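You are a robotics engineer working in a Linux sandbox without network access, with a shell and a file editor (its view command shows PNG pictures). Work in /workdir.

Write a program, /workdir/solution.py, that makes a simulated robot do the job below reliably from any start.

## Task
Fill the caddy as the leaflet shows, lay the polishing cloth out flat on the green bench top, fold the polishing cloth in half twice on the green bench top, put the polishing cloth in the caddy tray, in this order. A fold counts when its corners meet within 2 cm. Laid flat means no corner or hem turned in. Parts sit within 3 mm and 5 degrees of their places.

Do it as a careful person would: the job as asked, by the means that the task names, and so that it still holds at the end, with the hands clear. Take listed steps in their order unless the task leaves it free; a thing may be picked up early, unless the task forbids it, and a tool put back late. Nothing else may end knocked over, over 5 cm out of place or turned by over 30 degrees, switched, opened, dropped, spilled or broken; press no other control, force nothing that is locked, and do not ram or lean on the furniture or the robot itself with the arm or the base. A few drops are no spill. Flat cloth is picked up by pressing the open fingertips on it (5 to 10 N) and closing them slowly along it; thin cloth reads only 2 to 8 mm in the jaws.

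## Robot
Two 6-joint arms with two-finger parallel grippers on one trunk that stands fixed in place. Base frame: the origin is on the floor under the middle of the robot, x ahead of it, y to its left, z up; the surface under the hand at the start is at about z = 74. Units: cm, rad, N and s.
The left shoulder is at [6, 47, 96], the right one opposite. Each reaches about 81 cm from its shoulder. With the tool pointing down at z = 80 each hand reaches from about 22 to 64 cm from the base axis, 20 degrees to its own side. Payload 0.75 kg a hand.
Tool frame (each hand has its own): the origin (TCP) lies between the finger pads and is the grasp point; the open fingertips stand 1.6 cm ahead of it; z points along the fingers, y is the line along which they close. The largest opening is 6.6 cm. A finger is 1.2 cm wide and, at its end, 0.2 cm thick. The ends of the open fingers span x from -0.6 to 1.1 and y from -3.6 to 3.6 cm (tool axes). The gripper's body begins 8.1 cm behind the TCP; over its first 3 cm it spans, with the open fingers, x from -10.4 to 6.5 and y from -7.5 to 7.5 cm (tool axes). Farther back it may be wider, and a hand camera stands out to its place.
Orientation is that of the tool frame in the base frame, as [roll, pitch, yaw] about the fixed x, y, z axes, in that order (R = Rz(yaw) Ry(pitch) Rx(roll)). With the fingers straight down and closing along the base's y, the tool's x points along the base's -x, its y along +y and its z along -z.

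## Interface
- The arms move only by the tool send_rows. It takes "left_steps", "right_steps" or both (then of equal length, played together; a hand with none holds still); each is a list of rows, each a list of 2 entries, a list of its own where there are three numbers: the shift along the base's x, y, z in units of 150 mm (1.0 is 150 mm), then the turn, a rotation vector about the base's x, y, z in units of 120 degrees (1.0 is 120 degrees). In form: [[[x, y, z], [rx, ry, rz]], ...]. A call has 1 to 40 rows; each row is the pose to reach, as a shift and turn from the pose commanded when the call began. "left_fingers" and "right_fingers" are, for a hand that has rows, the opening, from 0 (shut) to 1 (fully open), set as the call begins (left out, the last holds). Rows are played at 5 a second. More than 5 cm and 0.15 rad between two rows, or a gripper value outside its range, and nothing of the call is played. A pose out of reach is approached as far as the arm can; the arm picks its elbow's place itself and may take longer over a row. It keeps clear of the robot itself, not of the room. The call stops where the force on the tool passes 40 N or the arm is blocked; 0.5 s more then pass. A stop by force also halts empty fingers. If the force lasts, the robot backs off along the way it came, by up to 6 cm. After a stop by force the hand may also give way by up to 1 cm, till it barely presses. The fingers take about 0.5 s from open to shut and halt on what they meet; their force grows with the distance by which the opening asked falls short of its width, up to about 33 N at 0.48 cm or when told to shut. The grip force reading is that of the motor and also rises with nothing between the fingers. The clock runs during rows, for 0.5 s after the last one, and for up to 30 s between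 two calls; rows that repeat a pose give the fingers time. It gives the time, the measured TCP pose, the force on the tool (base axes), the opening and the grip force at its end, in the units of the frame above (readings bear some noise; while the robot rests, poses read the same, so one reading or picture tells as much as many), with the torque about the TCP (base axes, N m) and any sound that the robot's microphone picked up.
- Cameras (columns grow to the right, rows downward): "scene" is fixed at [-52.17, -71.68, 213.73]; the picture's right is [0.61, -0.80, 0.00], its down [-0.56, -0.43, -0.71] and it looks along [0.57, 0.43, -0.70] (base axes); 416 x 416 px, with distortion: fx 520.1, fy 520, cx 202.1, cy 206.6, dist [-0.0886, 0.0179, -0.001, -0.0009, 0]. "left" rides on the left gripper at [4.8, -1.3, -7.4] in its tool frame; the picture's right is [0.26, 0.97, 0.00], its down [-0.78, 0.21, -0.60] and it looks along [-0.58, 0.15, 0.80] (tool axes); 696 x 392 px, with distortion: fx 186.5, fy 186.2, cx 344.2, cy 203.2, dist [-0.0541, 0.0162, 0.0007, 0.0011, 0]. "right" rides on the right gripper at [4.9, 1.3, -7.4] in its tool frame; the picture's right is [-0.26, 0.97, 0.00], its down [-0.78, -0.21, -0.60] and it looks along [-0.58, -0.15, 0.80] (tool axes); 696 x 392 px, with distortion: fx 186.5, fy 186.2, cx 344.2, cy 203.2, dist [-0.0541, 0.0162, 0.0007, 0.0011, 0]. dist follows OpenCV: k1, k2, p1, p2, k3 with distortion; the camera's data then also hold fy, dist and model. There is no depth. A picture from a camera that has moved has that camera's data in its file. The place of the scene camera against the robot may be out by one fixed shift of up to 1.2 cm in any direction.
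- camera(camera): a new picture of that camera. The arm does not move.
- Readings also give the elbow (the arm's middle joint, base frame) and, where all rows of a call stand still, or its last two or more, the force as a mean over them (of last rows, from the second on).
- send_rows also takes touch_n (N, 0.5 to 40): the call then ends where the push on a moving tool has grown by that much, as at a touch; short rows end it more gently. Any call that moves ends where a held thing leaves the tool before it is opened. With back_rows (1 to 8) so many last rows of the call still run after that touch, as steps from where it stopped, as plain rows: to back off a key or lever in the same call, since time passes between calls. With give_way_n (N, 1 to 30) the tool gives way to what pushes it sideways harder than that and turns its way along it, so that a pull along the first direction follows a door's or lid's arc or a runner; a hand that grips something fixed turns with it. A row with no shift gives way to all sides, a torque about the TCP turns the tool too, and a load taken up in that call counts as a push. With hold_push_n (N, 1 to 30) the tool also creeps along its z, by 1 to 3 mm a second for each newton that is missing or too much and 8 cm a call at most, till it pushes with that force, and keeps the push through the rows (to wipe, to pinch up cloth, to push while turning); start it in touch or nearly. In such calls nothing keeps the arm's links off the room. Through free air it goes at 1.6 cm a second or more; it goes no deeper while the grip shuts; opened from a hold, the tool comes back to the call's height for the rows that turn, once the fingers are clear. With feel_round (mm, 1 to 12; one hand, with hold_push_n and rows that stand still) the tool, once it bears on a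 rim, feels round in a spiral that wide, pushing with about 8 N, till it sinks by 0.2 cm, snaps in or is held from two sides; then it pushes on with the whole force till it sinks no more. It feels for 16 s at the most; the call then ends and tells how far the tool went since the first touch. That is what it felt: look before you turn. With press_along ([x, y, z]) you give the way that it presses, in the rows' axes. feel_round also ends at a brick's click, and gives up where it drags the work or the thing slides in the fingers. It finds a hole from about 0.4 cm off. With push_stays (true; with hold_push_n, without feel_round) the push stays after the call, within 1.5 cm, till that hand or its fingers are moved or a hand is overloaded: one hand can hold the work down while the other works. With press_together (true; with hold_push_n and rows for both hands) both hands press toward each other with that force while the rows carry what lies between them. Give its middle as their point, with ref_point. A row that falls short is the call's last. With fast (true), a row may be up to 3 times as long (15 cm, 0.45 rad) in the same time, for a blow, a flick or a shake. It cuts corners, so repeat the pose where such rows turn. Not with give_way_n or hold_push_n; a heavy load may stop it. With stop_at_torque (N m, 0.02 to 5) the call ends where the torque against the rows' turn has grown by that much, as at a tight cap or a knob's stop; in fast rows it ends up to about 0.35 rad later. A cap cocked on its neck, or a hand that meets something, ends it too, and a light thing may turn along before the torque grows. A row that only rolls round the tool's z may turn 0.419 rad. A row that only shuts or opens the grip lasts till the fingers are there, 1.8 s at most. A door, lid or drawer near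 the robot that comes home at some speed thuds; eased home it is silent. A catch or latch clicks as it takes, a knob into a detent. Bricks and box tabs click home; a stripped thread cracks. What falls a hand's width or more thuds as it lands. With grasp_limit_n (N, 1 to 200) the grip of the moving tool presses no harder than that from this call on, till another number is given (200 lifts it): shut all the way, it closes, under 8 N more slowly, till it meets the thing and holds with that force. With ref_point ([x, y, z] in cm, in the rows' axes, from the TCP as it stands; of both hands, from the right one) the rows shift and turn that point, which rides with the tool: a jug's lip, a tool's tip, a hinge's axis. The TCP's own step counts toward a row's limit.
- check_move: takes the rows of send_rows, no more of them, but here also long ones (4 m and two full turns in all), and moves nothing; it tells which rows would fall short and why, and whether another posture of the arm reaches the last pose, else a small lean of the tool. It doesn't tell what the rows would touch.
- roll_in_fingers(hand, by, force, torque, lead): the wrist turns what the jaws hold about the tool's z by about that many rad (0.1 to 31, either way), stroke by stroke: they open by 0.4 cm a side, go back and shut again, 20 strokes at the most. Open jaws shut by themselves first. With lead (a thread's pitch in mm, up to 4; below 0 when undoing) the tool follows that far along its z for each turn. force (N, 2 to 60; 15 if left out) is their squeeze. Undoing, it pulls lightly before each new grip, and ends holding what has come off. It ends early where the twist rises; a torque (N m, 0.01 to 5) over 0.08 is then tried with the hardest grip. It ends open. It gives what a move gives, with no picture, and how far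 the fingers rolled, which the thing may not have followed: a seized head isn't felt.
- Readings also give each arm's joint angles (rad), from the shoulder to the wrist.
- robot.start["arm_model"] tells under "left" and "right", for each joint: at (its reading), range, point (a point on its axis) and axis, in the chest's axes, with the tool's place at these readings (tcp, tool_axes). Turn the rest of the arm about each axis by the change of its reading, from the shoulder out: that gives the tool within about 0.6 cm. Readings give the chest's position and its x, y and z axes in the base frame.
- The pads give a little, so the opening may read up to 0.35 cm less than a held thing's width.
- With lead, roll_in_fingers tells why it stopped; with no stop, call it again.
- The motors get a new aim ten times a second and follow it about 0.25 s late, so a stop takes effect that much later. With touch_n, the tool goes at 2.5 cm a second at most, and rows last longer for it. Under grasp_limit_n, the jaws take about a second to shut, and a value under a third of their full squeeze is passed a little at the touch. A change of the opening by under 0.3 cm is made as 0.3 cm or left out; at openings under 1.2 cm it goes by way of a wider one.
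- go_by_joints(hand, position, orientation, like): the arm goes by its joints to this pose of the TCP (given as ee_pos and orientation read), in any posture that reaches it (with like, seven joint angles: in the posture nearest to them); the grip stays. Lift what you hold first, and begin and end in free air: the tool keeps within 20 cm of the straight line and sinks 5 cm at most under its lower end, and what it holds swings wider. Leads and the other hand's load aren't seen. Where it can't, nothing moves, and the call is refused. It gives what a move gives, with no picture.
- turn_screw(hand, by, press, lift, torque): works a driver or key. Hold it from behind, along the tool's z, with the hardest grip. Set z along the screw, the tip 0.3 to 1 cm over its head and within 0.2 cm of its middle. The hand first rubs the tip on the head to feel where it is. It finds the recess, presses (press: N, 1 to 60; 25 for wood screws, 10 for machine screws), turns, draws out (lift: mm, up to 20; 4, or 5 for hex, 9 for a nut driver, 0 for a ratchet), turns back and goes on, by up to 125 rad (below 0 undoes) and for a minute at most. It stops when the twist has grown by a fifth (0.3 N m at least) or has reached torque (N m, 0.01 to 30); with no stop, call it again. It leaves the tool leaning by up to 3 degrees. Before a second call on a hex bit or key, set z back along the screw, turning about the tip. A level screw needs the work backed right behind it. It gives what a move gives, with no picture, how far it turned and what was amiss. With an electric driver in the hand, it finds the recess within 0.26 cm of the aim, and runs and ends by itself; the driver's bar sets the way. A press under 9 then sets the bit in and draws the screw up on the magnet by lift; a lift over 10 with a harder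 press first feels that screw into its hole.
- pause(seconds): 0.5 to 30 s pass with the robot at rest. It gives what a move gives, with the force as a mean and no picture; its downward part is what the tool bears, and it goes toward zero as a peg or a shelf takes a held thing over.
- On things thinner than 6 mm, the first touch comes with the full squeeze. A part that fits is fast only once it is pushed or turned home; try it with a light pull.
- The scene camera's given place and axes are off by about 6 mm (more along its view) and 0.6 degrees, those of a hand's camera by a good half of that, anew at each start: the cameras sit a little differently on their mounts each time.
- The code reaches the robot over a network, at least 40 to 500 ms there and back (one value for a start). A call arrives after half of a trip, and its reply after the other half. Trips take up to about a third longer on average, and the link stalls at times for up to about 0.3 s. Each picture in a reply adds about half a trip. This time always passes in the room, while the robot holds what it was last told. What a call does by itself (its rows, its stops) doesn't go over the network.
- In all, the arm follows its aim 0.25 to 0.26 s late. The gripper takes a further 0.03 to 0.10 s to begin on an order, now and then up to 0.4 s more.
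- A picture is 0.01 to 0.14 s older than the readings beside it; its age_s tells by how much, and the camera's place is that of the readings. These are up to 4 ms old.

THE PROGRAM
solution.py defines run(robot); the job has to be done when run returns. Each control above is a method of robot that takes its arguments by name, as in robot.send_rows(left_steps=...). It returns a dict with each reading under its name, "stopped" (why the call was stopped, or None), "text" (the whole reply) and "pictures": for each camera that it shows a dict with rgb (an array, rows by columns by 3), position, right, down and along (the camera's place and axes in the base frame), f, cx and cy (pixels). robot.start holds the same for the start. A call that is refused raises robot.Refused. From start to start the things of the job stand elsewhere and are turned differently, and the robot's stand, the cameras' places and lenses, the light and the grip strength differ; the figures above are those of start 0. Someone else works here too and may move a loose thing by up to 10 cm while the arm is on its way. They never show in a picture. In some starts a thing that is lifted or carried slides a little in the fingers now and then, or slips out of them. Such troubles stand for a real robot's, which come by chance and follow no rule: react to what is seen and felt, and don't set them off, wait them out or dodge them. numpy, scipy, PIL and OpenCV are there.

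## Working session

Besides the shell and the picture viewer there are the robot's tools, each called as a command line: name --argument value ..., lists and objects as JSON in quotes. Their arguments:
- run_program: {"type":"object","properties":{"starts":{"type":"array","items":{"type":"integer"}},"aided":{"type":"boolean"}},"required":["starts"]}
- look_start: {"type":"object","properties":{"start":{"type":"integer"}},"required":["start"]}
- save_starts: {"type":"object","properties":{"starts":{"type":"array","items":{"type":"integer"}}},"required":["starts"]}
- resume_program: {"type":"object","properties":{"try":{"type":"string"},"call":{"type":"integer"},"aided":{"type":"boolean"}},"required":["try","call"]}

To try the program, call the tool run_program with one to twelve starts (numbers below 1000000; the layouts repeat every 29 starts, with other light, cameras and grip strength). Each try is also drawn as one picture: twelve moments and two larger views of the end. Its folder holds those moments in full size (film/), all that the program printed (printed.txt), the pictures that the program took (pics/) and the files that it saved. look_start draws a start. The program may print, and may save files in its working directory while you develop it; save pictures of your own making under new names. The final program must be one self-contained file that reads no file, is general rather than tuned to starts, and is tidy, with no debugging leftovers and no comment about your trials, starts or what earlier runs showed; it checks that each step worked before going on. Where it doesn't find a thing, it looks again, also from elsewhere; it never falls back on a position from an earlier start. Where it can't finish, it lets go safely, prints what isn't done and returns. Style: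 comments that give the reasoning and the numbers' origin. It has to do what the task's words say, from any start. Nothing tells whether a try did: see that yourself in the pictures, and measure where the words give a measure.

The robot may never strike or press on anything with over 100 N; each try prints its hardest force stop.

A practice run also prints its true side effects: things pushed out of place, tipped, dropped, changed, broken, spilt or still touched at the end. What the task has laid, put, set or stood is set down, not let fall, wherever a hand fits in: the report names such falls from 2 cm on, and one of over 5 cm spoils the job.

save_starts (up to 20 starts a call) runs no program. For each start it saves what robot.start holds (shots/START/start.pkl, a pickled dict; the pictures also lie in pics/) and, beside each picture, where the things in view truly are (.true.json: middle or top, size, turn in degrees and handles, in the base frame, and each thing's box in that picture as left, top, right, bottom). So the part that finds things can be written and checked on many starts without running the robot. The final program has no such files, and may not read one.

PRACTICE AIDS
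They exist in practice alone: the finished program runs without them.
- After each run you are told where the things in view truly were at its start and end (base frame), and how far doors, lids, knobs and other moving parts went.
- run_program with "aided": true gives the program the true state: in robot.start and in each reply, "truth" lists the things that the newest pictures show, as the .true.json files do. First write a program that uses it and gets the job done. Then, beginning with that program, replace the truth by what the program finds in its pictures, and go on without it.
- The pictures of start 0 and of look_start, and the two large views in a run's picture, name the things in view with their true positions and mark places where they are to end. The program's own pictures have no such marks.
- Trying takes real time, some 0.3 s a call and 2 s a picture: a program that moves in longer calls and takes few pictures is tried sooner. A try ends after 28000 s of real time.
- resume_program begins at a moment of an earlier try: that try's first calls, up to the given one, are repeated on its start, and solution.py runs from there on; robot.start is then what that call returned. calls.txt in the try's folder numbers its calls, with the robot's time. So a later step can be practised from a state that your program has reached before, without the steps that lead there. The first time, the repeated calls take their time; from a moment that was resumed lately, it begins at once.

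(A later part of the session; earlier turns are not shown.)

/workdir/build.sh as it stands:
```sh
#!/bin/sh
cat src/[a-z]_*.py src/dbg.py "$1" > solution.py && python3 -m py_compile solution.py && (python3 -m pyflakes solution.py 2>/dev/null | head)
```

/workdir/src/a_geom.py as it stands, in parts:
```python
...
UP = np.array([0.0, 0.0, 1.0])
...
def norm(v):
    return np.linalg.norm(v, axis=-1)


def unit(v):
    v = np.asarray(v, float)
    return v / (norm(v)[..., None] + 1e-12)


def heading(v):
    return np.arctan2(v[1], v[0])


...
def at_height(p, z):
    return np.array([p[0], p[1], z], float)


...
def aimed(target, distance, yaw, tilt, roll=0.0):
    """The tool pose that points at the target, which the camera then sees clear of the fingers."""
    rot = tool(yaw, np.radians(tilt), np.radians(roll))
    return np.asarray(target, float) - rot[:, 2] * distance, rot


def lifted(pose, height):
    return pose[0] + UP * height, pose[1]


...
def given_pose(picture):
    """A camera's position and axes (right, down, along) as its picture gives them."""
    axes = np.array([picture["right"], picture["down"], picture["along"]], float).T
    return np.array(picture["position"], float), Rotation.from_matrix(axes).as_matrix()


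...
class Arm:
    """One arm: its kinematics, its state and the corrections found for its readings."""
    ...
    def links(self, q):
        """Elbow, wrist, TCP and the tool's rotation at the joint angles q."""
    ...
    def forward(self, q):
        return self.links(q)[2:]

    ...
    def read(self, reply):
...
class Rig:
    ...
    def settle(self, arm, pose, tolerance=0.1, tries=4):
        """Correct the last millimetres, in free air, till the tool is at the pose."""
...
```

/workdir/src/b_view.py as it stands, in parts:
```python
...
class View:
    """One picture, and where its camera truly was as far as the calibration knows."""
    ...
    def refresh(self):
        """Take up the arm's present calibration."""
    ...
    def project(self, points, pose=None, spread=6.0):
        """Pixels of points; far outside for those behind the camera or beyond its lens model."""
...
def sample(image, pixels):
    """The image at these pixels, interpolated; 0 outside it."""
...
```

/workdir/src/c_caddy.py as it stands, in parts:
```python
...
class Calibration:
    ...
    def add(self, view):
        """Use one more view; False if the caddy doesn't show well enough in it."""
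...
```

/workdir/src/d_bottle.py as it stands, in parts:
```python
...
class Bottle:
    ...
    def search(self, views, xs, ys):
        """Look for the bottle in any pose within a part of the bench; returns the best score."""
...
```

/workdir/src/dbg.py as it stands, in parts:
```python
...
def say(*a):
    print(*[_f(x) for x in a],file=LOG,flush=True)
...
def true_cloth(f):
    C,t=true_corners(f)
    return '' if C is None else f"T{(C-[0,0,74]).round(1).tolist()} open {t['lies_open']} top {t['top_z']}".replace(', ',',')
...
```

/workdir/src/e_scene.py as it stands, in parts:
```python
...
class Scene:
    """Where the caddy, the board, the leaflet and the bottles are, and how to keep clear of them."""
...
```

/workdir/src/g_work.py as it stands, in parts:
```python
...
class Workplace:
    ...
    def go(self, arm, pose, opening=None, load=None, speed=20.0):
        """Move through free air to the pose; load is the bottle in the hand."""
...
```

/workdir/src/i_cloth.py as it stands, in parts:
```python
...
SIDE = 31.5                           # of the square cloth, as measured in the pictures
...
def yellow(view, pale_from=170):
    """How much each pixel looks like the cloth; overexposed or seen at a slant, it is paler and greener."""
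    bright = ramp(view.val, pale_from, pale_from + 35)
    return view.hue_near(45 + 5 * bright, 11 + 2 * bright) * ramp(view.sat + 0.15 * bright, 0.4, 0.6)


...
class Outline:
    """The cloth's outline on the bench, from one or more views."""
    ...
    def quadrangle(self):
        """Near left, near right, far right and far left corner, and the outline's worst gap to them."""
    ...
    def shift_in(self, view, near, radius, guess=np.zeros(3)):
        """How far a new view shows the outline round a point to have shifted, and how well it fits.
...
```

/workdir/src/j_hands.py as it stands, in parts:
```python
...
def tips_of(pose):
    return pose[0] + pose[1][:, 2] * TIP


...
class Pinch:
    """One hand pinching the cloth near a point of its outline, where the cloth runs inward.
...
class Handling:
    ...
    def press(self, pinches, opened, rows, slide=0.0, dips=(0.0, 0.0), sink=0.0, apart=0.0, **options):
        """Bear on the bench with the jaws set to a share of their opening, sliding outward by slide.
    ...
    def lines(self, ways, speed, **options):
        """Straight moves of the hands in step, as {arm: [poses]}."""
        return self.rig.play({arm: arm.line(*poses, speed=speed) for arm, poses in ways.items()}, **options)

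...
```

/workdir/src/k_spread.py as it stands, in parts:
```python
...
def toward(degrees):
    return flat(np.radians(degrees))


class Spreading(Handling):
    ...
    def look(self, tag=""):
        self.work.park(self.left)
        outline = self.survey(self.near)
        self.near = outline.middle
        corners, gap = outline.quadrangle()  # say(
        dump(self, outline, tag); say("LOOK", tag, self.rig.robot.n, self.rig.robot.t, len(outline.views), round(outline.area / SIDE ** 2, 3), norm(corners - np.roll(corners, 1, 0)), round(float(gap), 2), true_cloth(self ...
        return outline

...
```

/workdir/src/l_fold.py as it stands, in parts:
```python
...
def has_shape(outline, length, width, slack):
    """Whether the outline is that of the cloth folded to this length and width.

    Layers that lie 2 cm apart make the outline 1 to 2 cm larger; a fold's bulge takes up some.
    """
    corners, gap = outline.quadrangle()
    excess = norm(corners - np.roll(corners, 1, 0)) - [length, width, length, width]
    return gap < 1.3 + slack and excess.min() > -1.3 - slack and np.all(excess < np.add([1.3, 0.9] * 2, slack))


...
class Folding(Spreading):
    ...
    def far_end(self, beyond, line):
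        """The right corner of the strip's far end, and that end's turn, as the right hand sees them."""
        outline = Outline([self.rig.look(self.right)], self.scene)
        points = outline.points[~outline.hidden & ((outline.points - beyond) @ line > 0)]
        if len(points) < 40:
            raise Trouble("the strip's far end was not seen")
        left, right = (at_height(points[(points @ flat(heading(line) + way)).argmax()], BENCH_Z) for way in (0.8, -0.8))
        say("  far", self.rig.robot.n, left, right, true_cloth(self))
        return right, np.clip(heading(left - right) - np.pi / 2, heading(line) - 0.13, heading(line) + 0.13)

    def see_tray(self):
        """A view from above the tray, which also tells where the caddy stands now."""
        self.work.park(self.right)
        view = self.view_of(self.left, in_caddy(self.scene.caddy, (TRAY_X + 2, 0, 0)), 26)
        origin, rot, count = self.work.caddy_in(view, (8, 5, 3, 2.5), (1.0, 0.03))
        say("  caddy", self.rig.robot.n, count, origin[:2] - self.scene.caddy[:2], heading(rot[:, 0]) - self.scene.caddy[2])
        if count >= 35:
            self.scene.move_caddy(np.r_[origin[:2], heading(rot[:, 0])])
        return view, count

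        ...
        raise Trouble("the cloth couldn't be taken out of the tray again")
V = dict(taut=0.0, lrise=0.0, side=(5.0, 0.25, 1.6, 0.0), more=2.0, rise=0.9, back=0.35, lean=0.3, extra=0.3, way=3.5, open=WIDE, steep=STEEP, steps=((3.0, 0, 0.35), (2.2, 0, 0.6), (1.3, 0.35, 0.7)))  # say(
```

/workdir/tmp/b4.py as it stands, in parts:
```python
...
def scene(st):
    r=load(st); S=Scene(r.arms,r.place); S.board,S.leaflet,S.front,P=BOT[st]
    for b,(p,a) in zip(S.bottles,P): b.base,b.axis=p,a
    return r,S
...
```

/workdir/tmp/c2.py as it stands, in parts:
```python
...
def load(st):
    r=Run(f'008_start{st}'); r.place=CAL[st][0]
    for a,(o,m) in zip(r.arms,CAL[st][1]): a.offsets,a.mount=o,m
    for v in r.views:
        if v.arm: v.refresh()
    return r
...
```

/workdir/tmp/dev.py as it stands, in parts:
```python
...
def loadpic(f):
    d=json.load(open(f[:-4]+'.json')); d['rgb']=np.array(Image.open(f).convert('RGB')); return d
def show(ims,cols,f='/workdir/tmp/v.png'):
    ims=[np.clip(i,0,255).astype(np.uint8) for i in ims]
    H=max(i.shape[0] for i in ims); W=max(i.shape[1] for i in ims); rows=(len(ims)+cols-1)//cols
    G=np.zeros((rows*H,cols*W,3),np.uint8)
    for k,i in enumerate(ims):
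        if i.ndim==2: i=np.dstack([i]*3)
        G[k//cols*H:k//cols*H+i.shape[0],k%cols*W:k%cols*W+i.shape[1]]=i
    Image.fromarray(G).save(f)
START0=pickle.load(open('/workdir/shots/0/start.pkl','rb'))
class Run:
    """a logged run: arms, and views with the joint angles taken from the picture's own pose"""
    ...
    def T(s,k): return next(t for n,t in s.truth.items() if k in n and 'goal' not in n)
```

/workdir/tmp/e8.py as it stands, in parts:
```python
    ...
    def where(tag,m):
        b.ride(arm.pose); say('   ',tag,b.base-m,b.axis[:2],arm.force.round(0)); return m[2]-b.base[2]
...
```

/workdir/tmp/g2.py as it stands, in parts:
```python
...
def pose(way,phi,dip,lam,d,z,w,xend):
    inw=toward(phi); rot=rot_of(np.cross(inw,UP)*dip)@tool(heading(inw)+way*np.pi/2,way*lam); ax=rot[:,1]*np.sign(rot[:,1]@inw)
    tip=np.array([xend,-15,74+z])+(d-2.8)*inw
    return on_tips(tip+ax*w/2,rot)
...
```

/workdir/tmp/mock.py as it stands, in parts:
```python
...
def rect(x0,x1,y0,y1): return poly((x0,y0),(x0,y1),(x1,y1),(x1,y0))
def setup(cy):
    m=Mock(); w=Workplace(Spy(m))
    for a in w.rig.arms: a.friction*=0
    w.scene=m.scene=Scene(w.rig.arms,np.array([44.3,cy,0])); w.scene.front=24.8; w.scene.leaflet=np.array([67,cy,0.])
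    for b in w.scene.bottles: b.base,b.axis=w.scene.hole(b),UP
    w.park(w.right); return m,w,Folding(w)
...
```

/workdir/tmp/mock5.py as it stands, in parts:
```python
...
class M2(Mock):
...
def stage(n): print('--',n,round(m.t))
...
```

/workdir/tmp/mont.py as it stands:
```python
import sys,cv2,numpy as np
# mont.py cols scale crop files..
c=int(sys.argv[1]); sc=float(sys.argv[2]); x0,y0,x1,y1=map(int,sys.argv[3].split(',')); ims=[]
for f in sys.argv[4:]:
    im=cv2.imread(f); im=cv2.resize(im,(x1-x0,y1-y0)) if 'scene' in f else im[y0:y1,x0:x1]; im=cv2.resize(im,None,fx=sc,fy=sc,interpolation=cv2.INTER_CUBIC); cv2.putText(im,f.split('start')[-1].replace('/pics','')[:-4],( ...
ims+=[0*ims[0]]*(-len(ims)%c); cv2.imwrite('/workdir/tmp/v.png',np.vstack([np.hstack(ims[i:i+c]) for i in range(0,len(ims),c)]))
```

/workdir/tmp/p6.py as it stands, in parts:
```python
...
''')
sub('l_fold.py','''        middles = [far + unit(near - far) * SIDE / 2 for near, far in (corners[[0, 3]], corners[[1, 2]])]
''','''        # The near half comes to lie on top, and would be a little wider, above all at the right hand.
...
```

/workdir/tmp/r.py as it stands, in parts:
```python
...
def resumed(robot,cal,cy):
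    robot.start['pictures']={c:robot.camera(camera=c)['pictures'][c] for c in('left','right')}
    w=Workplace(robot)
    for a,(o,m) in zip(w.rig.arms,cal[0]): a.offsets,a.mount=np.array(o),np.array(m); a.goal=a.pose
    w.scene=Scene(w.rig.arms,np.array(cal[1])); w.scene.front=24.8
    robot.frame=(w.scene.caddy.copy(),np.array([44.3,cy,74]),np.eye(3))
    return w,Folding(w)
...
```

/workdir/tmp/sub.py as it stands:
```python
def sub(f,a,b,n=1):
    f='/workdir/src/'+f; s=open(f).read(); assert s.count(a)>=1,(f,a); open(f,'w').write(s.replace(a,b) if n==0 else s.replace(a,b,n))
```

```bash
cd /workdir; cp src/l_fold.py old/l_fold_v16.py
cat > tmp/p7.py <<'E'
from sub import sub
L='l_fold.py'
sub(L,'''    return gap < 1.3 + slack and excess.min() > -1.3 - slack and np.all(excess < np.add([1.3, 0.9] * 2, slack))''',
'''    most = 0.25 + 0.03 * np.array([length, width] * 2)
    return gap < 1.15 + slack and excess.min() > -0.6 - slack and np.all(excess < most + slack)''')
sub(L,'''        say("  far", self.rig''','''        # A finger may hide the right corner, so the end is taken to be as wide as the strip.
        right = left + unit(right - left) * max(norm(right - left), SIDE / 2 - 0.4)
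        say("  far", self.rig''')
sub(L,'''    def see_tray(self):''','''    def side_view(self, corner, way, tilt=60, distance=12):
        """A low view across the square's diagonal, which shows the open corner's profile."""
        self.work.go(self.right, aimed(corner - 1.5 * way + 1.5 * UP, distance, heading(way) + np.pi / 2, tilt), opening=0)
        return self.rig.look(self.right)

    def smooth(self, corner, way, height=0.85, presses=(), past=2.0):
        """Stroke the square's open corner down, outward along the diagonal."""
        arm = self.right
        dab = Pinch(arm, corner, -way, corner, heading(way) + np.pi / 2, 0.0)
        at = lambda inset, up: (dab.pose[0] - inset * way + up * UP, dab.pose[1])
        self.work.go(arm, at(7, 5), opening=0)
        self.lines({arm: [at(7, height + 0.1)]}, 8, hold=1)
        self.rig.settle(arm, at(7, height + 0.1), 0.2, 2)
        say("  low", tips_of(arm.pose), true_cloth(self))
        for inset in presses:
            self.lines({arm: [at(inset, height)]}, 5, hold=1)
            say("  at", tips_of(arm.pose), true_cloth(self)); self.rig.look(arm)
            self.press([dab], 0, 4)
            say("  pressed", tips_of(arm.pose), arm.force, true_cloth(self)); self.rig.look(arm)
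            self.lines({arm: [at(inset, height + 0.2)]}, 5)
        if past:
            self.lines({arm: [at(-past, height)]}, 5, hold=1)
            say("  past", tips_of(arm.pose), true_cloth(self))
        self.lines({arm: [lifted(arm.goal, 5)]}, 9)
        say("  smoothed", true_cloth(self))

    def see_tray(self):''')
sub(L,'V = dict(taut=0.0, lrise=0.0, side=(5.0, 0.25, 1.6, 0.0)','V = dict(taut=0.15, lrise=0.3, side=(4.0, 0.42, 1.6, 0.0)')
E
(cd tmp; python3 p7.py)
python3 - <<'E'
import pickle,numpy as np
c=pickle.load(open('/workdir/runs/058_start547/cal.pkl','rb'))
open('/workdir/tmp/cal547.py','w').write('CAL='+repr(([(o.tolist(),m.tolist()) for o,m in c[0]],c[1].tolist()))+'\n')
E
sed -n 1,8p tmp/r.py > tmp/r0.py
cat > tmp/e23.py <<'E'
def begin(robot):
    w,F=resumed(robot,CAL,19); w.scene.front=24.45; F.near=np.array([40.,-13,74])
    for a in w.rig.arms: a.command=a.forward(a.q)
    O=F.look('begin'); C=O.quadrangle()[0]; say('corners',C)
    return w,F,C[2],unit(C[2]-C[0])
def main(robot):
    w,F,corner,way=begin(robot)
    F.side_view(corner,way); say('SIDE0',robot.n,F.right.pose[0],F.right.force,true_cloth(F))
    F.smooth(corner,way)
    F.side_view(corner,way); say('SIDE1',robot.n,true_cloth(F))
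    F.smooth(corner,way,presses=(1.2,),past=0)
    F.side_view(corner,way); say('SIDE2',robot.n,true_cloth(F))
E
cat tmp/r0.py tmp/cal547.py tmp/e23.py > tmp/e.py; ./build.sh tmp/e.py; cat tmp/mock8.py | head -60
```

```text
from mock import *
import mock, dev
src=open('/workdir/tmp/mock5.py').read(); exec(src[src.index('class M2'):src.index('for cy in map')])
for cy in map(int,[a for a in sys.argv[1:] if a[0]!='-']):
    print('=====',cy); m,w,F=setup(cy); e=F.edge; dev.V.update(side=((5,.25,1.6,.45),(4,.42,1.6,0))[cy>20],lrise=.3)
    w.caddy_in=lambda *a:(*caddy_pose(w.scene.caddy),50)
    if ALL: stage('fold1'); m.poly=rect(28.5,60,e,e-31.5); O=F.look('f'); F.fold_once(O)
    y=-2.5; fe=F.far_end; dh=F.draw_hems
    def skew(x,y,deg,l=31.5): u,v=toward(-deg),toward(-90-deg); S=np.array([x,y,74.1]); return np.array([S,S+15.3*v,S+15.3*v+l*u,S+l*u])
    def draw(sc,st): dh(sc,st); m.poly=m.poly-[.9*min(st,2.8),0,0]*np.array(st<1.55 or 1)
    F.draw_hems=draw; F.holds=lambda a,least=0: m.w[a.name]<.5 and not(a.pose[0][2]>90)
    for x,dy,deg,sh in((29.2,0.5,16,1),(29.9,1.2,18,0),(28.5,-1,13,0))[:2+ALL]:
        def far_end(*b):
            m.poly=skew(35,y+dy-1.7,deg,15.5); return fe(*b)
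        F.far_end=far_end; dev.shows_cloth=lambda *a:sh
        stage('fold2'); m.poly=skew(x,-1.5+dy,deg); O=F.look('1'); print(has_shape(O,SIDE,SIDE/2,0))
        try: F.fold_again(O)
        except Trouble as t: print('TROUBLE',t); F.let_go()
    rel=F.release
    def release(*a): rel(*a); m.poly=rect(32.5,48,cy+8,cy-8)+[0,0,1]
    F.release=release
    for x,dy in((33,1),(36,-1.5)):
        stage('tray'); m.poly=rect(x,x+15.5,y+dy,y+dy-15.5); O=F.look('2')
        try: F.put_in_tray(O)
        except Trouble as t: print('TROUBLE',t); F.let_go()
    lg=F.let_go
    def let_go(): lg(); m.poly=rect(35,50,e-8,e-20)
    F.let_go=let_go
    for P in(m.poly,rect(33,48,cy-3,cy-19)):
        stage('clear'); m.poly=P; F.clear_tray()
    stage('end')
```

```bash
cd /workdir/tmp; cat > mock9.py <<'E'
from mock import *
import mock, dev
src=open('/workdir/tmp/mock5.py').read(); exec(src[src.index('class M2'):src.index('for cy in map')])
m,w,F=setup(19)
for c,h in(((45.5,-22.7),-64),((43,-22.5),-72),((47.6,-23),-58)):
    corner,way=np.array([*c,74.1]),toward(h); m.poly=rect(30,45,-7,-22)
    stage('look'); F.look('a')
    stage('side'); v=F.side_view(corner,way); print(F.right.angles, F.right.links(F.right.angles)[1], v.pose[0], v.project(np.array([corner,corner+3*UP-3*way])))
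    stage('smooth'); F.smooth(corner,way); stage('side'); F.side_view(corner,way); stage('press'); F.smooth(corner,way,presses=(1.2,),past=0)
stage('end')
E
python3 mock9.py 2>&1 | grep -v -E "^  (low|past|smoothed|at|pressed|front)|LOOK" | cut -c1-220
```

```text
-- look 4
-- side 10
  MOCK straight right 0.1 [ 44.21 -20.39  85.52] [ 0.61  0.27  2.16  0.22 -0.01 -0.02]
[ 0.77  0.39  2.67  0.33 -0.97 -0.03] [ 19.93 -33.5   91.6 ] [ 26.91 -28.66  81.02] [[326.86 118.65]
 [362.1  140.3 ]]
-- smooth 14
  MOCK straight right 0.5 [ 38.87 -17.28  80.58] [ 0.74  0.36  2.2   0.23 -0.05  0.03]
-- side 24
  MOCK straight right 0.5 [ 41.19 -20.14  80.51] [ 0.65  0.36  2.16  0.21  0.05 -0.04]
-- press 28
  MOCK straight right 0.5 [ 38.87 -17.28  80.58] [ 0.74  0.36  2.2   0.23 -0.05  0.03]
-- look 40
-- side 46
  MOCK straight right 0.9 [33.5  -7.06 87.03] [ 0.95  0.28  2.07  0.48  0.09 -0.05]
[ 1.04  0.39  2.64  0.77 -0.97 -0.09] [ 16.18 -29.64  91.6 ] [ 23.76 -25.82  81.02] [[326.86 118.65]
 [362.1  140.3 ]]
-- smooth 50
  MOCK straight right 0.5 [ 34.52 -11.23  80.57] [0.89 0.39 2.12 0.45 0.05 0.07]
-- side 61
  MOCK straight right 0.7 [ 36.84 -15.39  80.82] [ 0.78  0.35  2.16  0.43  0.07 -0.01]
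-- press 65
  MOCK straight right 0.5 [ 34.52 -11.23  80.57] [0.89 0.39 2.12 0.45 0.05 0.07]
-- look 78
-- side 82
  MOCK straight right 0.6 [ 44.4  -18.44  86.09] [ 0.64  0.29  2.09 -0.01  0.06  0.  ]
[ 0.55  0.39  2.64 -0.01 -0.94  0.  ] [ 23.3  -36.41  91.6 ] [ 29.73 -30.87  81.02] [[326.86 118.65]
 [362.1  140.3 ]]
-- smooth 86
  MOCK straight right 0.0 [ 43.31 -21.49  80.43] [ 0.6   0.38  2.15 -0.01 -0.    0.05]
-- side 97
  MOCK straight right 0.8 [ 44.54 -24.7   81.01] [ 0.52  0.36  2.21 -0.01 -0.08 -0.03]
-- press 101
  MOCK straight right 0.0 [ 43.31 -21.49  80.43] [ 0.6   0.38  2.15 -0.01 -0.    0.05]
-- end 113
```

resume_program --try "058_start547" --call 195 --aided true

```text
start 547: the program ran to its end; ended at 507 s after 25 calls; force stops 0; side effects: none; picture: runs/059_start547/film.png
truly, at the start (base frame, cm): lemon oil bottle middle [29.9, 42.6, 79.9], turned -148.0 degrees; paste wax jar middle [52.3, 31.9, 77.7], turned 103.0 degrees; nut lubricant stick middle [58.5, 47.8, 75.0], turned 0.0 degrees; lacquer gloss bottle middle [37.6, 51.6, 75.6], turned 179.0 degrees; string cleaner bottle middle [37.1, 34.7, 79.7], turned -45.0 degrees; polishing cloth middle [47.3, -30.8, 76.1], its own corners [[41.6, -25.3, 74.1], [38.5, -34.7, 75.1], [55.1, -31.9, 74.1], [51.9, -19.8, 74.1]], 23% lying open; green bench top top [64.8, -1.5, 74.0], turned 90.0 degrees; caddy tray top [40.3, 19.0, 74.6], turned -90.0 degrees; brown work board middle [45.3, 38.5, 74.6], turned -90.0 degrees; care caddy middle [44.3, 19.0, 75.6], turned -90.0 degrees; caddy leaflet middle [79.2, 20.1, 87.3], turned -84.0 degrees
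truly, at the end (base frame, cm): lemon oil bottle middle [29.9, 42.6, 79.9], turned -148.0 degrees; paste wax jar middle [52.3, 31.9, 77.7], turned 103.0 degrees; nut lubricant stick middle [58.5, 47.8, 75.0], turned 0.0 degrees; lacquer gloss bottle middle [37.6, 51.6, 75.6], turned 179.0 degrees; string cleaner bottle middle [37.1, 34.7, 79.7], turned -45.0 degrees; polishing cloth middle [41.6, -14.3, 74.5], its own corners [[45.9, -24.2, 74.3], [44.8, -24.8, 75.3], [45.6, -23.4, 74.1], [44.7, -24.0, 74.1]], 27% lying open; green bench top top [64.8, -1.5, 74.0], turned 90.0 degrees; caddy tray top [40.3, 19.0, 74.6], turned -90.0 degrees; brown work board middle [45.3, 38.5, 74.6], turned -90.0 degrees; folded red t-shirt middle [47.9, -63.9, 74.9], turned -91.0 degrees; folded red t-shirt middle [46.2, -64.4, 76.9], turned -89.0 degrees; care caddy middle [44.3, 19.0, 75.6], turned -90.0 degrees
```

```bash
cd /workdir; cat runs/059_start547/log.txt | cut -c1-220; cd tmp; python3 mont.py 3 0.9 0,0,696,392 $(ls ../runs/059_start547/pics/*.png | tail -6)
```

```text
  front 24.35 88.0 0.97 88.0
LOOK begin 5 464.3 1 0.26 [15.87, 16.04, 15.97, 16.19] 0.81 T[[45.8,-22.9,0.5],[43.8,-21.4,2.4],[45.5,-22.7,0.1],[44.6,-23.2,0.1]] open 0.26 top 76.5
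corners [[36.75, -2.98, 74.1], [30.74, -17.85, 74.1], [45.41, -24.16, 74.1], [51.39, -9.11, 74.1]]
SIDE0 7 [34.6, -27.37, 82.26] [2.3, 0.0, 2.9] T[[45.8,-22.9,0.5],[43.8,-21.4,2.4],[45.5,-22.7,0.1],[44.6,-23.2,0.1]] open 0.26 top 76.5
  low [43.21, -17.45, 75.15] T[[45.8,-22.9,0.5],[43.8,-21.4,2.4],[45.5,-22.7,0.1],[44.6,-23.2,0.1]] open 0.26 top 76.5
  past [46.1, -25.77, 74.97] T[[45.8,-23.3,0.3],[44.6,-23.7,1.4],[45.5,-22.7,0.1],[44.6,-23.2,0.1]] open 0.26 top 76.3
  smoothed T[[45.8,-23.3,0.3],[44.6,-23.7,1.4],[45.5,-22.7,0.1],[44.6,-23.2,0.1]] open 0.26 top 76.3
SIDE1 15 T[[45.8,-23.3,0.3],[44.6,-23.7,1.4],[45.5,-22.7,0.1],[44.6,-23.2,0.1]] open 0.26 top 76.3
  low [42.96, -17.53, 75.09] T[[45.8,-23.3,0.3],[44.6,-23.7,1.4],[45.5,-22.7,0.1],[44.6,-23.2,0.1]] open 0.26 top 76.3
  at [45.09, -22.89, 74.88] T[[45.8,-23.4,0.1],[44.8,-24.4,0.1],[45.5,-22.7,0.1],[44.6,-23.3,0.1]] open 0.27 top 76.3
  pressed [45.48, -22.67, 74.81] [1.8, 0.2, 2.4] T[[46.1,-23.2,0.1],[45.3,-24.1,0.1],[45.7,-22.5,0.1],[44.9,-23.1,0.1]] open 0.27 top 76.2
  smoothed T[[45.9,-23.4,0.3],[44.8,-24.0,1.3],[45.6,-22.6,0.1],[44.7,-23.2,0.1]] open 0.27 top 76.2
SIDE2 25 T[[45.9,-23.4,0.3],[44.8,-24.0,1.3],[45.6,-22.6,0.1],[44.7,-23.2,0.1]] open 0.27 top 76.2
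```

View /workdir/tmp/v.png

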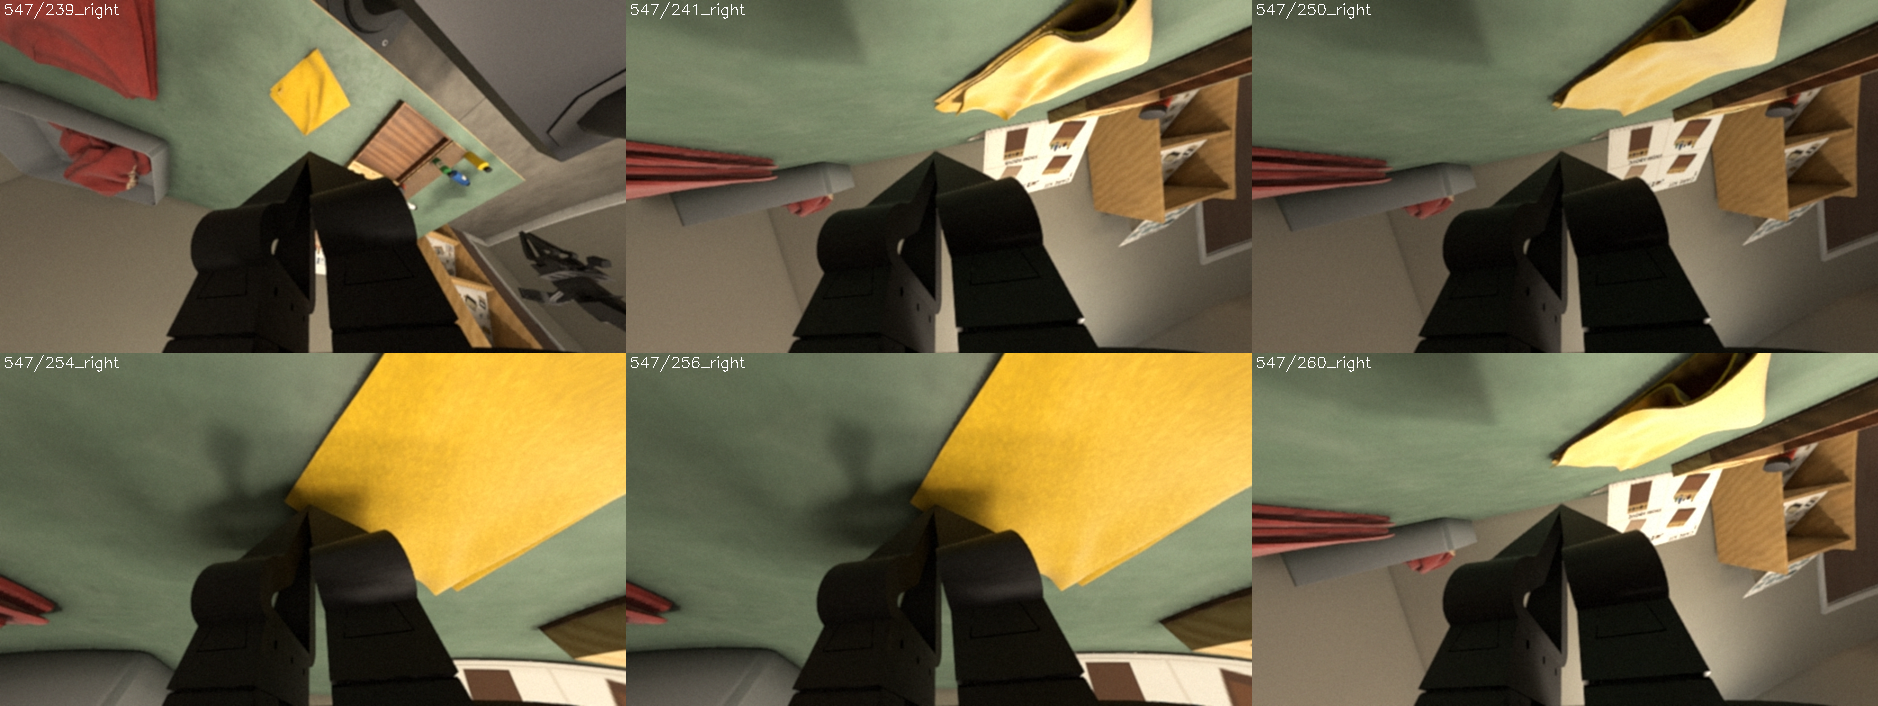

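```bash
cd /workdir/tmp; cat > prof.py <<'E'
from dev import *
import dev
exec(open('cal547.py').read())
R=Run('059_start547')
E
python3 - <<'E'
import os; os.chdir('/workdir/tmp')
from dev import *
exec(open('cal547.py').read())
arms=[Arm(n,START0) for n in('left','right')]
log=pickle.load(open('/workdir/runs/059_start547/log.pkl','rb'))
a=arms[1]; p0=loadpic('/workdir/runs/059_start547/pics/239_right.png')
a.offsets,a.mount=map(np.array,CAL[0][1])
corner=np.array([45.41,-24.16,74.1]); way=unit(corner-[36.75,-2.98,74.1]); ims=[]
for f,n in((241,7),(250,15),(260,25)):
    pic=loadpic(f'/workdir/runs/059_start547/pics/{f}_right.png'); a.read(log[n-2]); off=a.offsets; a.offsets=0*off
    (p,rot),(eye,axes)=a.pose,given_pose(pic); a.eye=(rot.T@(eye-p),rot.T@axes); a.offsets=off
    v=View(pic,a)
    s=np.arange(-3,8,.05); z=np.arange(5,-2,-.05)
    P=corner-s[None,:,None]*way+z[:,None,None]*UP; u=v.project(P)
    y=sample(yellow(v).astype(np.float32),u); im=sample(v.rgb.astype(np.float32),u)
    for k in range(-1,5): im[int((5-k)/.05)%len(z),::4]=255
    for k in range(-2,8): im[::4,int((k+3)/.05)]=255
    ims+=[cv2.resize(im,None,fx=2.5,fy=2.5),cv2.resize(y*255,None,fx=2.5,fy=2.5)]
    top=np.where((y>.5).any(0),z[(y>.5).argmax(0)],np.nan); print(top[::10])
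show(ims,2)
E
```

```text
[ nan  nan  nan  nan  nan  nan  nan  nan 0.9  1.25 1.45 1.45 1.6  1.8  1.8  1.7  1.65 1.75 1.95 2.4  2.75 3.1 ]
[ nan  nan  nan  nan  nan  nan  nan  nan 0.8  0.85 1.05 1.25 1.45 1.65 1.75 1.85 1.9  1.95 2.1  2.3  2.45 2.9 ]
[  nan   nan   nan   nan   nan   nan   nan   nan  0.85  0.3   0.    1.25  1.4   1.6   1.55  1.45  1.2  -1.3  -1.45 -1.6  -1.75  2.9 ]
```

View /workdir/tmp/v.png

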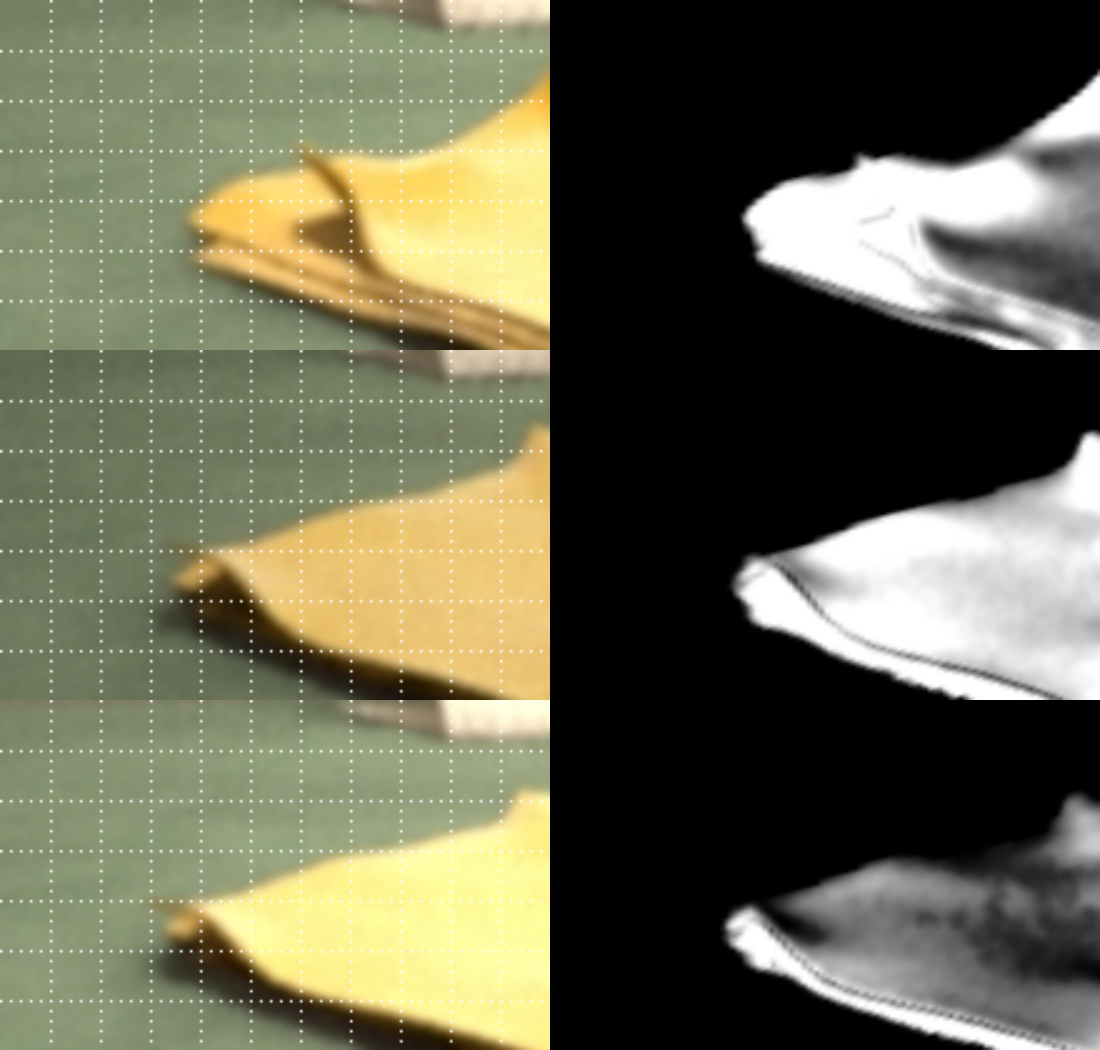

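```bash
cd /workdir/tmp; python3 - <<'E'
from dev import *
import re
class S: pass
for d in '058_start540 058_start541 058_start543 058_start546 058_start547 058_start549 058_start550 057_start513 057_start526'.split():
    R=Run(d); cal=pickle.load(open(f'/workdir/runs/{d}/cal.pkl','rb'))
    for a,(o,m) in zip(R.arms,cal[0]): a.offsets,a.mount=o,m
    for v in R.views:
        if v.name!='scene': v.refresh()
    L=open(f'/workdir/runs/{d}/log.txt').read()
    m=re.search(r'LOOK fold_again (\d+) \S+ (\d) .*?T(\[\[.*?\]\])',L); n=int(m[1]); T=np.array(eval(m[3]))
    sc=Scene(R.arms,cal[1]); O=Outline([v for v in R.views if v.n<=n and v.name=='right'][-int(m[2]):],sc); C=O.quadrangle()[0]
    LV=[v for v in R.views if v.n>n and v.name=='left'][1:3]
    res=[]
    sh,fit=O.shift_in(LV[0],(C[0]+C[3])/2,6)
    for v in LV:
        c=O.points[(O.points@unit(C[2]-C[0])).argmax()]+sh; way=unit(at_height(c-v.pose[0],0)); side=np.cross(UP,way); te=(v.pose[0][2]-74)/norm((c-v.pose[0])[:2])
        t=np.arange(-3,3.01,.1); z=np.arange(-3,4,.05)
        u=v.project(c+t[None,:,None]*side+z[:,None,None]*UP,spread=3.0); y=sample(yellow(v).astype(np.float32),u)>.3; f=sample(v.free,u)>.99
        top=np.where((y&f).any(0),z[len(z)-1-(y&f)[::-1].argmax(0)],-3)
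        res+=[f'e{np.degrees(np.arctan(te)):.0f} top {top.max():.2f} @{t[top.argmax()]:.1f} free {f[z>0].mean():.2f}']
    print(d[-3:],'h',T[:,2].max(),'spread',np.linalg.norm(T[:,None]-T,axis=2).max().round(1),sh[:2],res)
E
```

```text
540 h 2.1 spread 2.5 [-0.6  0. ] ['e36 top 2.50 @0.0 free 0.75', 'e26 top 2.35 @-0.1 free 1.00']
541 h 3.3 spread 5.4 [0. 0.] ['e32 top 1.50 @-2.2 free 0.95', 'e22 top 2.65 @-2.8 free 1.00']
543 h 2.1 spread 3.4 [-0.2  0.4] ['e33 top 2.00 @0.4 free 0.83', 'e22 top 1.85 @0.5 free 1.00']
546 h 0.4 spread 3.6 [-2.  1.] ['e34 top 1.35 @1.2 free 0.61', 'e24 top 1.65 @-2.0 free 0.79']
547 h 2.4 spread 3.1 [-4.   1.8] ['e36 top 2.70 @2.0 free 0.99', 'e24 top 2.70 @2.0 free 1.00']
549 h 1.6 spread 3.3 [ 1.6 -1.4] ['e20 top 0.60 @0.1 free 1.00', 'e26 top -0.25 @0.3 free 0.89']
550 h 0.9 spread 1.4 [-1.2  0. ] ['e31 top 1.20 @1.0 free 1.00', 'e20 top 1.10 @1.0 free 1.00']
513 h 1.6 spread 1.6 [ 0.2 -0.2] ['e30 top 1.10 @0.1 free 0.99', 'e27 top 1.10 @-0.3 free 1.00']
526 h 2.0 spread 2.4 [-1.   0.4] ['e33 top 1.45 @0.6 free 0.74', 'e29 top 1.40 @0.8 free 0.72']
```

```bash
cd /workdir/tmp; cat > low.py <<'E'
from dev import *
import re
for d in '058_start540 058_start541 058_start543 058_start546 058_start547 058_start549 058_start550 057_start513 057_start526'.split():
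    R=Run(d); cal=pickle.load(open(f'/workdir/runs/{d}/cal.pkl','rb'))
    for a,(o,m) in zip(R.arms,cal[0]): a.offsets,a.mount=o,m
    for v in R.views:
        if v.name!='scene': v.refresh()
    L=open(f'/workdir/runs/{d}/log.txt').read()
    m=re.search(r'LOOK fold_again (\d+) \S+ (\d) .*?T(\[\[.*?\]\])',L); n=int(m[1]); T=np.array(eval(m[3]))
    sc=Scene(R.arms,cal[1]); O=Outline([v for v in R.views if v.n<=n and v.name=='right'][-int(m[2]):],sc); C=O.quadrangle()[0]
    LV=[v for v in R.views if v.n>n and v.name=='left'][1:3]
    res=[]
    sh,fit=O.shift_in(LV[0],(C[0]+C[3])/2,13); sh2,_=O.shift_in(LV[0],(C[0]+C[3])/2,6); inw=np.cross(unit(C[3]-C[0]),UP); sh2=inw*(sh2@inw)
    for v,s in((LV[0],sh2),(LV[0],sh),(LV[1],sh2)):
        c=O.points[(O.points@unit(C[2]-C[0])).argmax()]+s; way=unit(at_height(c-v.pose[0],0)); side=np.cross(UP,way); te=(v.pose[0][2]-74)/norm((c-v.pose[0])[:2])
        t=np.arange(-3,3.01,.1); z=np.arange(-3,4,.05)
        u=v.project(c+t[None,:,None]*side+z[:,None,None]*UP,spread=3.0); y=sample(yellow(v).astype(np.float32),u)>.3; f=sample(v.free,u)>.99
        top=np.where((y&f).any(0),z[len(z)-1-(y&f)[::-1].argmax(0)],-3)
        res+=[f'e{np.degrees(np.arctan(te)):.0f} {top.max():.2f} @{t[top.argmax()]:.1f}']
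    print(d[-3:],'h',T[:,2].max(),'spread',np.linalg.norm(T[:,None]-T,axis=2).max().round(1),sh[:2],sh2[:2],res)
E
python3 low.py
```

```text
540 h 2.1 spread 2.5 [ 1.6 -0.6] [-0.04 -0.15] ['e36 2.25 @-0.5', 'e34 1.50 @-1.6', 'e26 2.20 @-0.6']
541 h 3.3 spread 5.4 [ 0.8 -0.4] [-0. -0.] ['e32 1.50 @-2.2', 'e31 1.10 @-2.8', 'e22 2.65 @-2.8']
543 h 2.1 spread 3.4 [ 1.2 -0.4] [0.12 0.23] ['e33 1.85 @0.2', 'e32 1.35 @-0.7', 'e22 1.80 @0.4']
546 h 0.4 spread 3.6 [ 1.4 -0.4] [0.06 0.16] ['e31 0.40 @-0.2', 'e30 -0.25 @-1.1', 'e23 0.85 @-3.0']
547 h 2.4 spread 3.1 [ 1.  -0.4] [0.04 0.09] ['e33 1.20 @-1.3', 'e32 0.70 @-2.1', 'e21 1.95 @-1.6']
549 h 1.6 spread 3.3 [-2.   0.2] [-0.25 -0.89] ['e21 1.00 @1.5', 'e23 1.50 @2.5', 'e28 0.35 @1.7']
550 h 0.9 spread 1.4 [ 1.2 -1.2] [-0.21 -0.46] ['e30 0.85 @0.3', 'e29 0.20 @-1.0', 'e20 0.90 @0.2']
513 h 1.6 spread 1.6 [ 0.8 -0.6] [-0.04 -0.1 ] ['e30 1.15 @0.1', 'e29 0.75 @-0.4', 'e27 1.20 @-0.1']
526 h 2.0 spread 2.4 [ 1.2 -0.4] [0.01 0.03] ['e32 1.05 @-0.1', 'e31 0.50 @-1.0', 'e28 1.05 @0.1']
```

```bash
cd /workdir; grep -n -E "say\(|true_|dump\(|abort|tipz|LIMIT|V\[|last_view|\.views *=|robot\.[nt]\b" src/[a-z]_*.py | grep -v -E "^[^:]*:[0-9]*: *say\(" | cut -c1-200; echo; grep -n -E "^ *say\(.*\); " src/[a-z]_*.py | sed 's/say(.*); /say(..); /' | cut -c1-120; sed -n 1,75p src/h_fill.py
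```

```text
src/h_fill.py:94:        if seen > 0.5 and score < 0: say("  moved?", bottle.name, score, seen)
src/h_fill.py:169:            depth()  # say(
src/h_fill.py:171:            depth()  # say(
src/h_fill.py:173:            depth()  # say(
src/j_hands.py:92:        self.rig.last_view = self.rig.look(arm); return self.rig.last_view  # say(
src/j_hands.py:121:        outline.views = views  # say(
src/k_spread.py:39:        corners, gap = outline.quadrangle()  # say(
src/k_spread.py:40:        dump(self, outline, tag); say("LOOK", tag, self.rig.robot.n, self.rig.robot.t, len(outline.views), round(outline.area / SIDE ** 2, 3), norm(corners - np.roll(corners, 1, 0))
src/k_spread.py:148:        self.rig.look()  # say(
src/k_spread.py:169:            outline.views = [self.rig.last_view]; dump(self, outline, "apex"); say("APEX", depth, self.rig.robot.n, self.rig.robot.t, true_cloth(self))
src/k_spread.py:259:            if self.rig.robot.t > LIMIT[0]: raise Abort("late")  # say(
src/k_spread.py:266:                    last = "open_out"  # say(
src/k_spread.py:267:                    if self.rig.robot.t > LIMIT[0] - 130: raise Abort("late")  # say(
src/k_spread.py:272:                    last = "lay_flat"  # say(
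src/k_spread.py:276:                    last = "turn_round"  # say(
src/k_spread.py:302:LIMIT = [1e9]  # say(
src/l_fold.py:50:                    last = steps[stage][0].__name__  # say(
src/l_fold.py:135:        swing = max(tips_of(arm.pose)[0] - self.scene.front - opening / 2 + V["extra"], 0)
src/l_fold.py:142:        self.rig.look(arm)  # say(
src/l_fold.py:145:        spot = at_height(tips_of(arm.pose), BENCH_Z + V["rise"]) - V["back"] * AHEAD
src/l_fold.py:181:                self.draw_hems(self.over_edge(hem, x), hem[0] - front + V["more"])
src/l_fold.py:188:        for opening, back, rise in V["steps"]:
src/l_fold.py:234:        self.scoop_up(scoop, rise=V["lrise"])
src/l_fold.py:267:            holders = {self.left: (self.take_fold(outline, line, drawn) - place) @ across + V["taut"], **holders}
src/l_fold.py:290:        end, line, upright = corner + rot_z(turn) @ [-2.3, BESIDE + 0.2, 0], flat(turn), (LEAN, V["lean"])
src/l_fold.py:297:        self.release({self.right: V["way"] * line}, V["open"], V["steep"])
src/l_fold.py:356:        opening, dip, shove, rise = V["side"]
src/l_fold.py:403:        outline.views = [view]; corners, gap = outline.quadrangle(); say("TRAY", self.rig.robot.n, self.rig.robot.t, round(outline.area / SIDE ** 2, 3), norm(corners - np.roll(corner
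src/l_fold.py:423:V = dict(taut=0.15, lrise=0.3, side=(4.0, 0.42, 1.6, 0.0), more=2.0, rise=0.9, back=0.35, lean=0.3, extra=0.3, way=3.5, open=WIDE, steep=STEEP, steps=((3.0, 0, 0.35), (2.2, 0, 0.6), 

src/h_fill.py:23:                    say(..); abort_check()
src/k_spread.py:281:                say(..); last = "let_go"
src/l_fold.py:54:                    say(..); last = "trouble"
src/l_fold.py:148:        say(..); self.rig.look(arm)
src/l_fold.py:190:            say(..); self.rig.look(arm)
src/l_fold.py:192:        say(..); self.rig.look(arm)
src/l_fold.py:195:        say(..); self.rig.look(arm)
src/l_fold.py:218:        say(..); self.rig.look(arm)
src/l_fold.py:292:        say(..); self.rig.look(self.right)
src/l_fold.py:296:        say(..); self.rig.look(self.right)
src/l_fold.py:329:            say(..); self.rig.look(arm)
src/l_fold.py:331:            say(..); self.rig.look(arm)
src/l_fold.py:389:        say(..); self.rig.look(arm)


# ---------------------------------------------------------------- filling the caddy

class Filling:
    """The left hand puts each bottle into its hole."""

    def __init__(self, work):
        self.work, self.rig, self.scene, self.arm = work, work.rig, work.scene, work.left
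        self.planner = Planner(self.arm, self.scene)

    def run(self):
        mishaps = 0
        while mishaps < 10:
            todo = [b for b in self.scene.known() if not b.seated]
            bottle, plan = self.planner.next_move(todo)
            say("PLAN", bottle and (bottle.name, plan[0], plan[1][0], plan[2][0], np.array(plan[1][1])), self.rig.robot.t)
            if bottle and bottle.detours < 6:
                try:
                    self.transfer(bottle, *plan)
                    continue
                except Trouble as trouble:
                    say("TROUBLE", trouble); abort_check()
                    mishaps += 1
                    self.free_hand(bottle)
            elif self.all_seated():
                return
            else:
                mishaps += 4
            self.work.look_again()
        raise Trouble("not in the caddy: " + ", ".join(b.name for b in self.scene.bottles if not b.seated))

    def all_seated(self):
        """Whether two new views show all the bottles upright and down in their holes."""
        if all(bottle.seated for bottle in self.scene.bottles):
            views = list(self.work.views(self.arm, [((10, 0), 22, 25, 35, 0), ((10, 0), 22, 0, 30, 40)]))
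            for bottle in self.scene.bottles:
                bottle.seated = bottle.sits_in_hole(views)
        return all(bottle.seated for bottle in self.scene.bottles)

    def transfer(self, bottle, kind, pick, put):
        self.take(bottle, *pick[1:])
        if kind == "hole":
            self.insert(bottle, put[1])
        else:
            bottle.detours += 1
            self.set_down(bottle, put[1], *put[3:])
        self.let_go(bottle, put[2])
        if kind == "hole":
            bottle.seated = True

    def step(self, *poses, **options):
        stopped = self.rig.move(self.arm, *poses, **options)
        if stopped:
            raise Trouble(f"the hand was stopped: {stopped}")

    def holds(self, bottle):
        """The pads give, so the opening reads up to 0.35 cm less than the bottle's width."""
        return self.arm.grip > 5 and -0.5 < self.arm.width - 2 * bottle.radius < 0.25

    def take(self, bottle, grip, yaw, opening):
        arm, frame = self.arm, frame_of(bottle.axis)
        pose = gripping(bottle.base, frame, yaw, grip)
        # Looked at from just above, the bottle is found with the same errors as the hand has.
        for _ in range(3):
            self.work.go(arm, lifted(pose, bottle.rise_over(pose)), opening=opening)
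            view, before = self.rig.look(arm), bottle.at(grip[0])
            score = bottle.track(view)
            say(" hover", self.rig.robot.n, score, bottle.at(grip[0]) - before, true_of(self, bottle))
            if score < -0.05 or any(self.has_moved(other, view) for other in self.scene.known(bottle)):
                raise Trouble("something was moved")
            frame = turn_onto(frame[:, 2], bottle.axis) @ frame
            pose = gripping(bottle.base, frame, yaw, grip)
            if norm(bottle.at(grip[0]) - before) < 0.7:
                break
```

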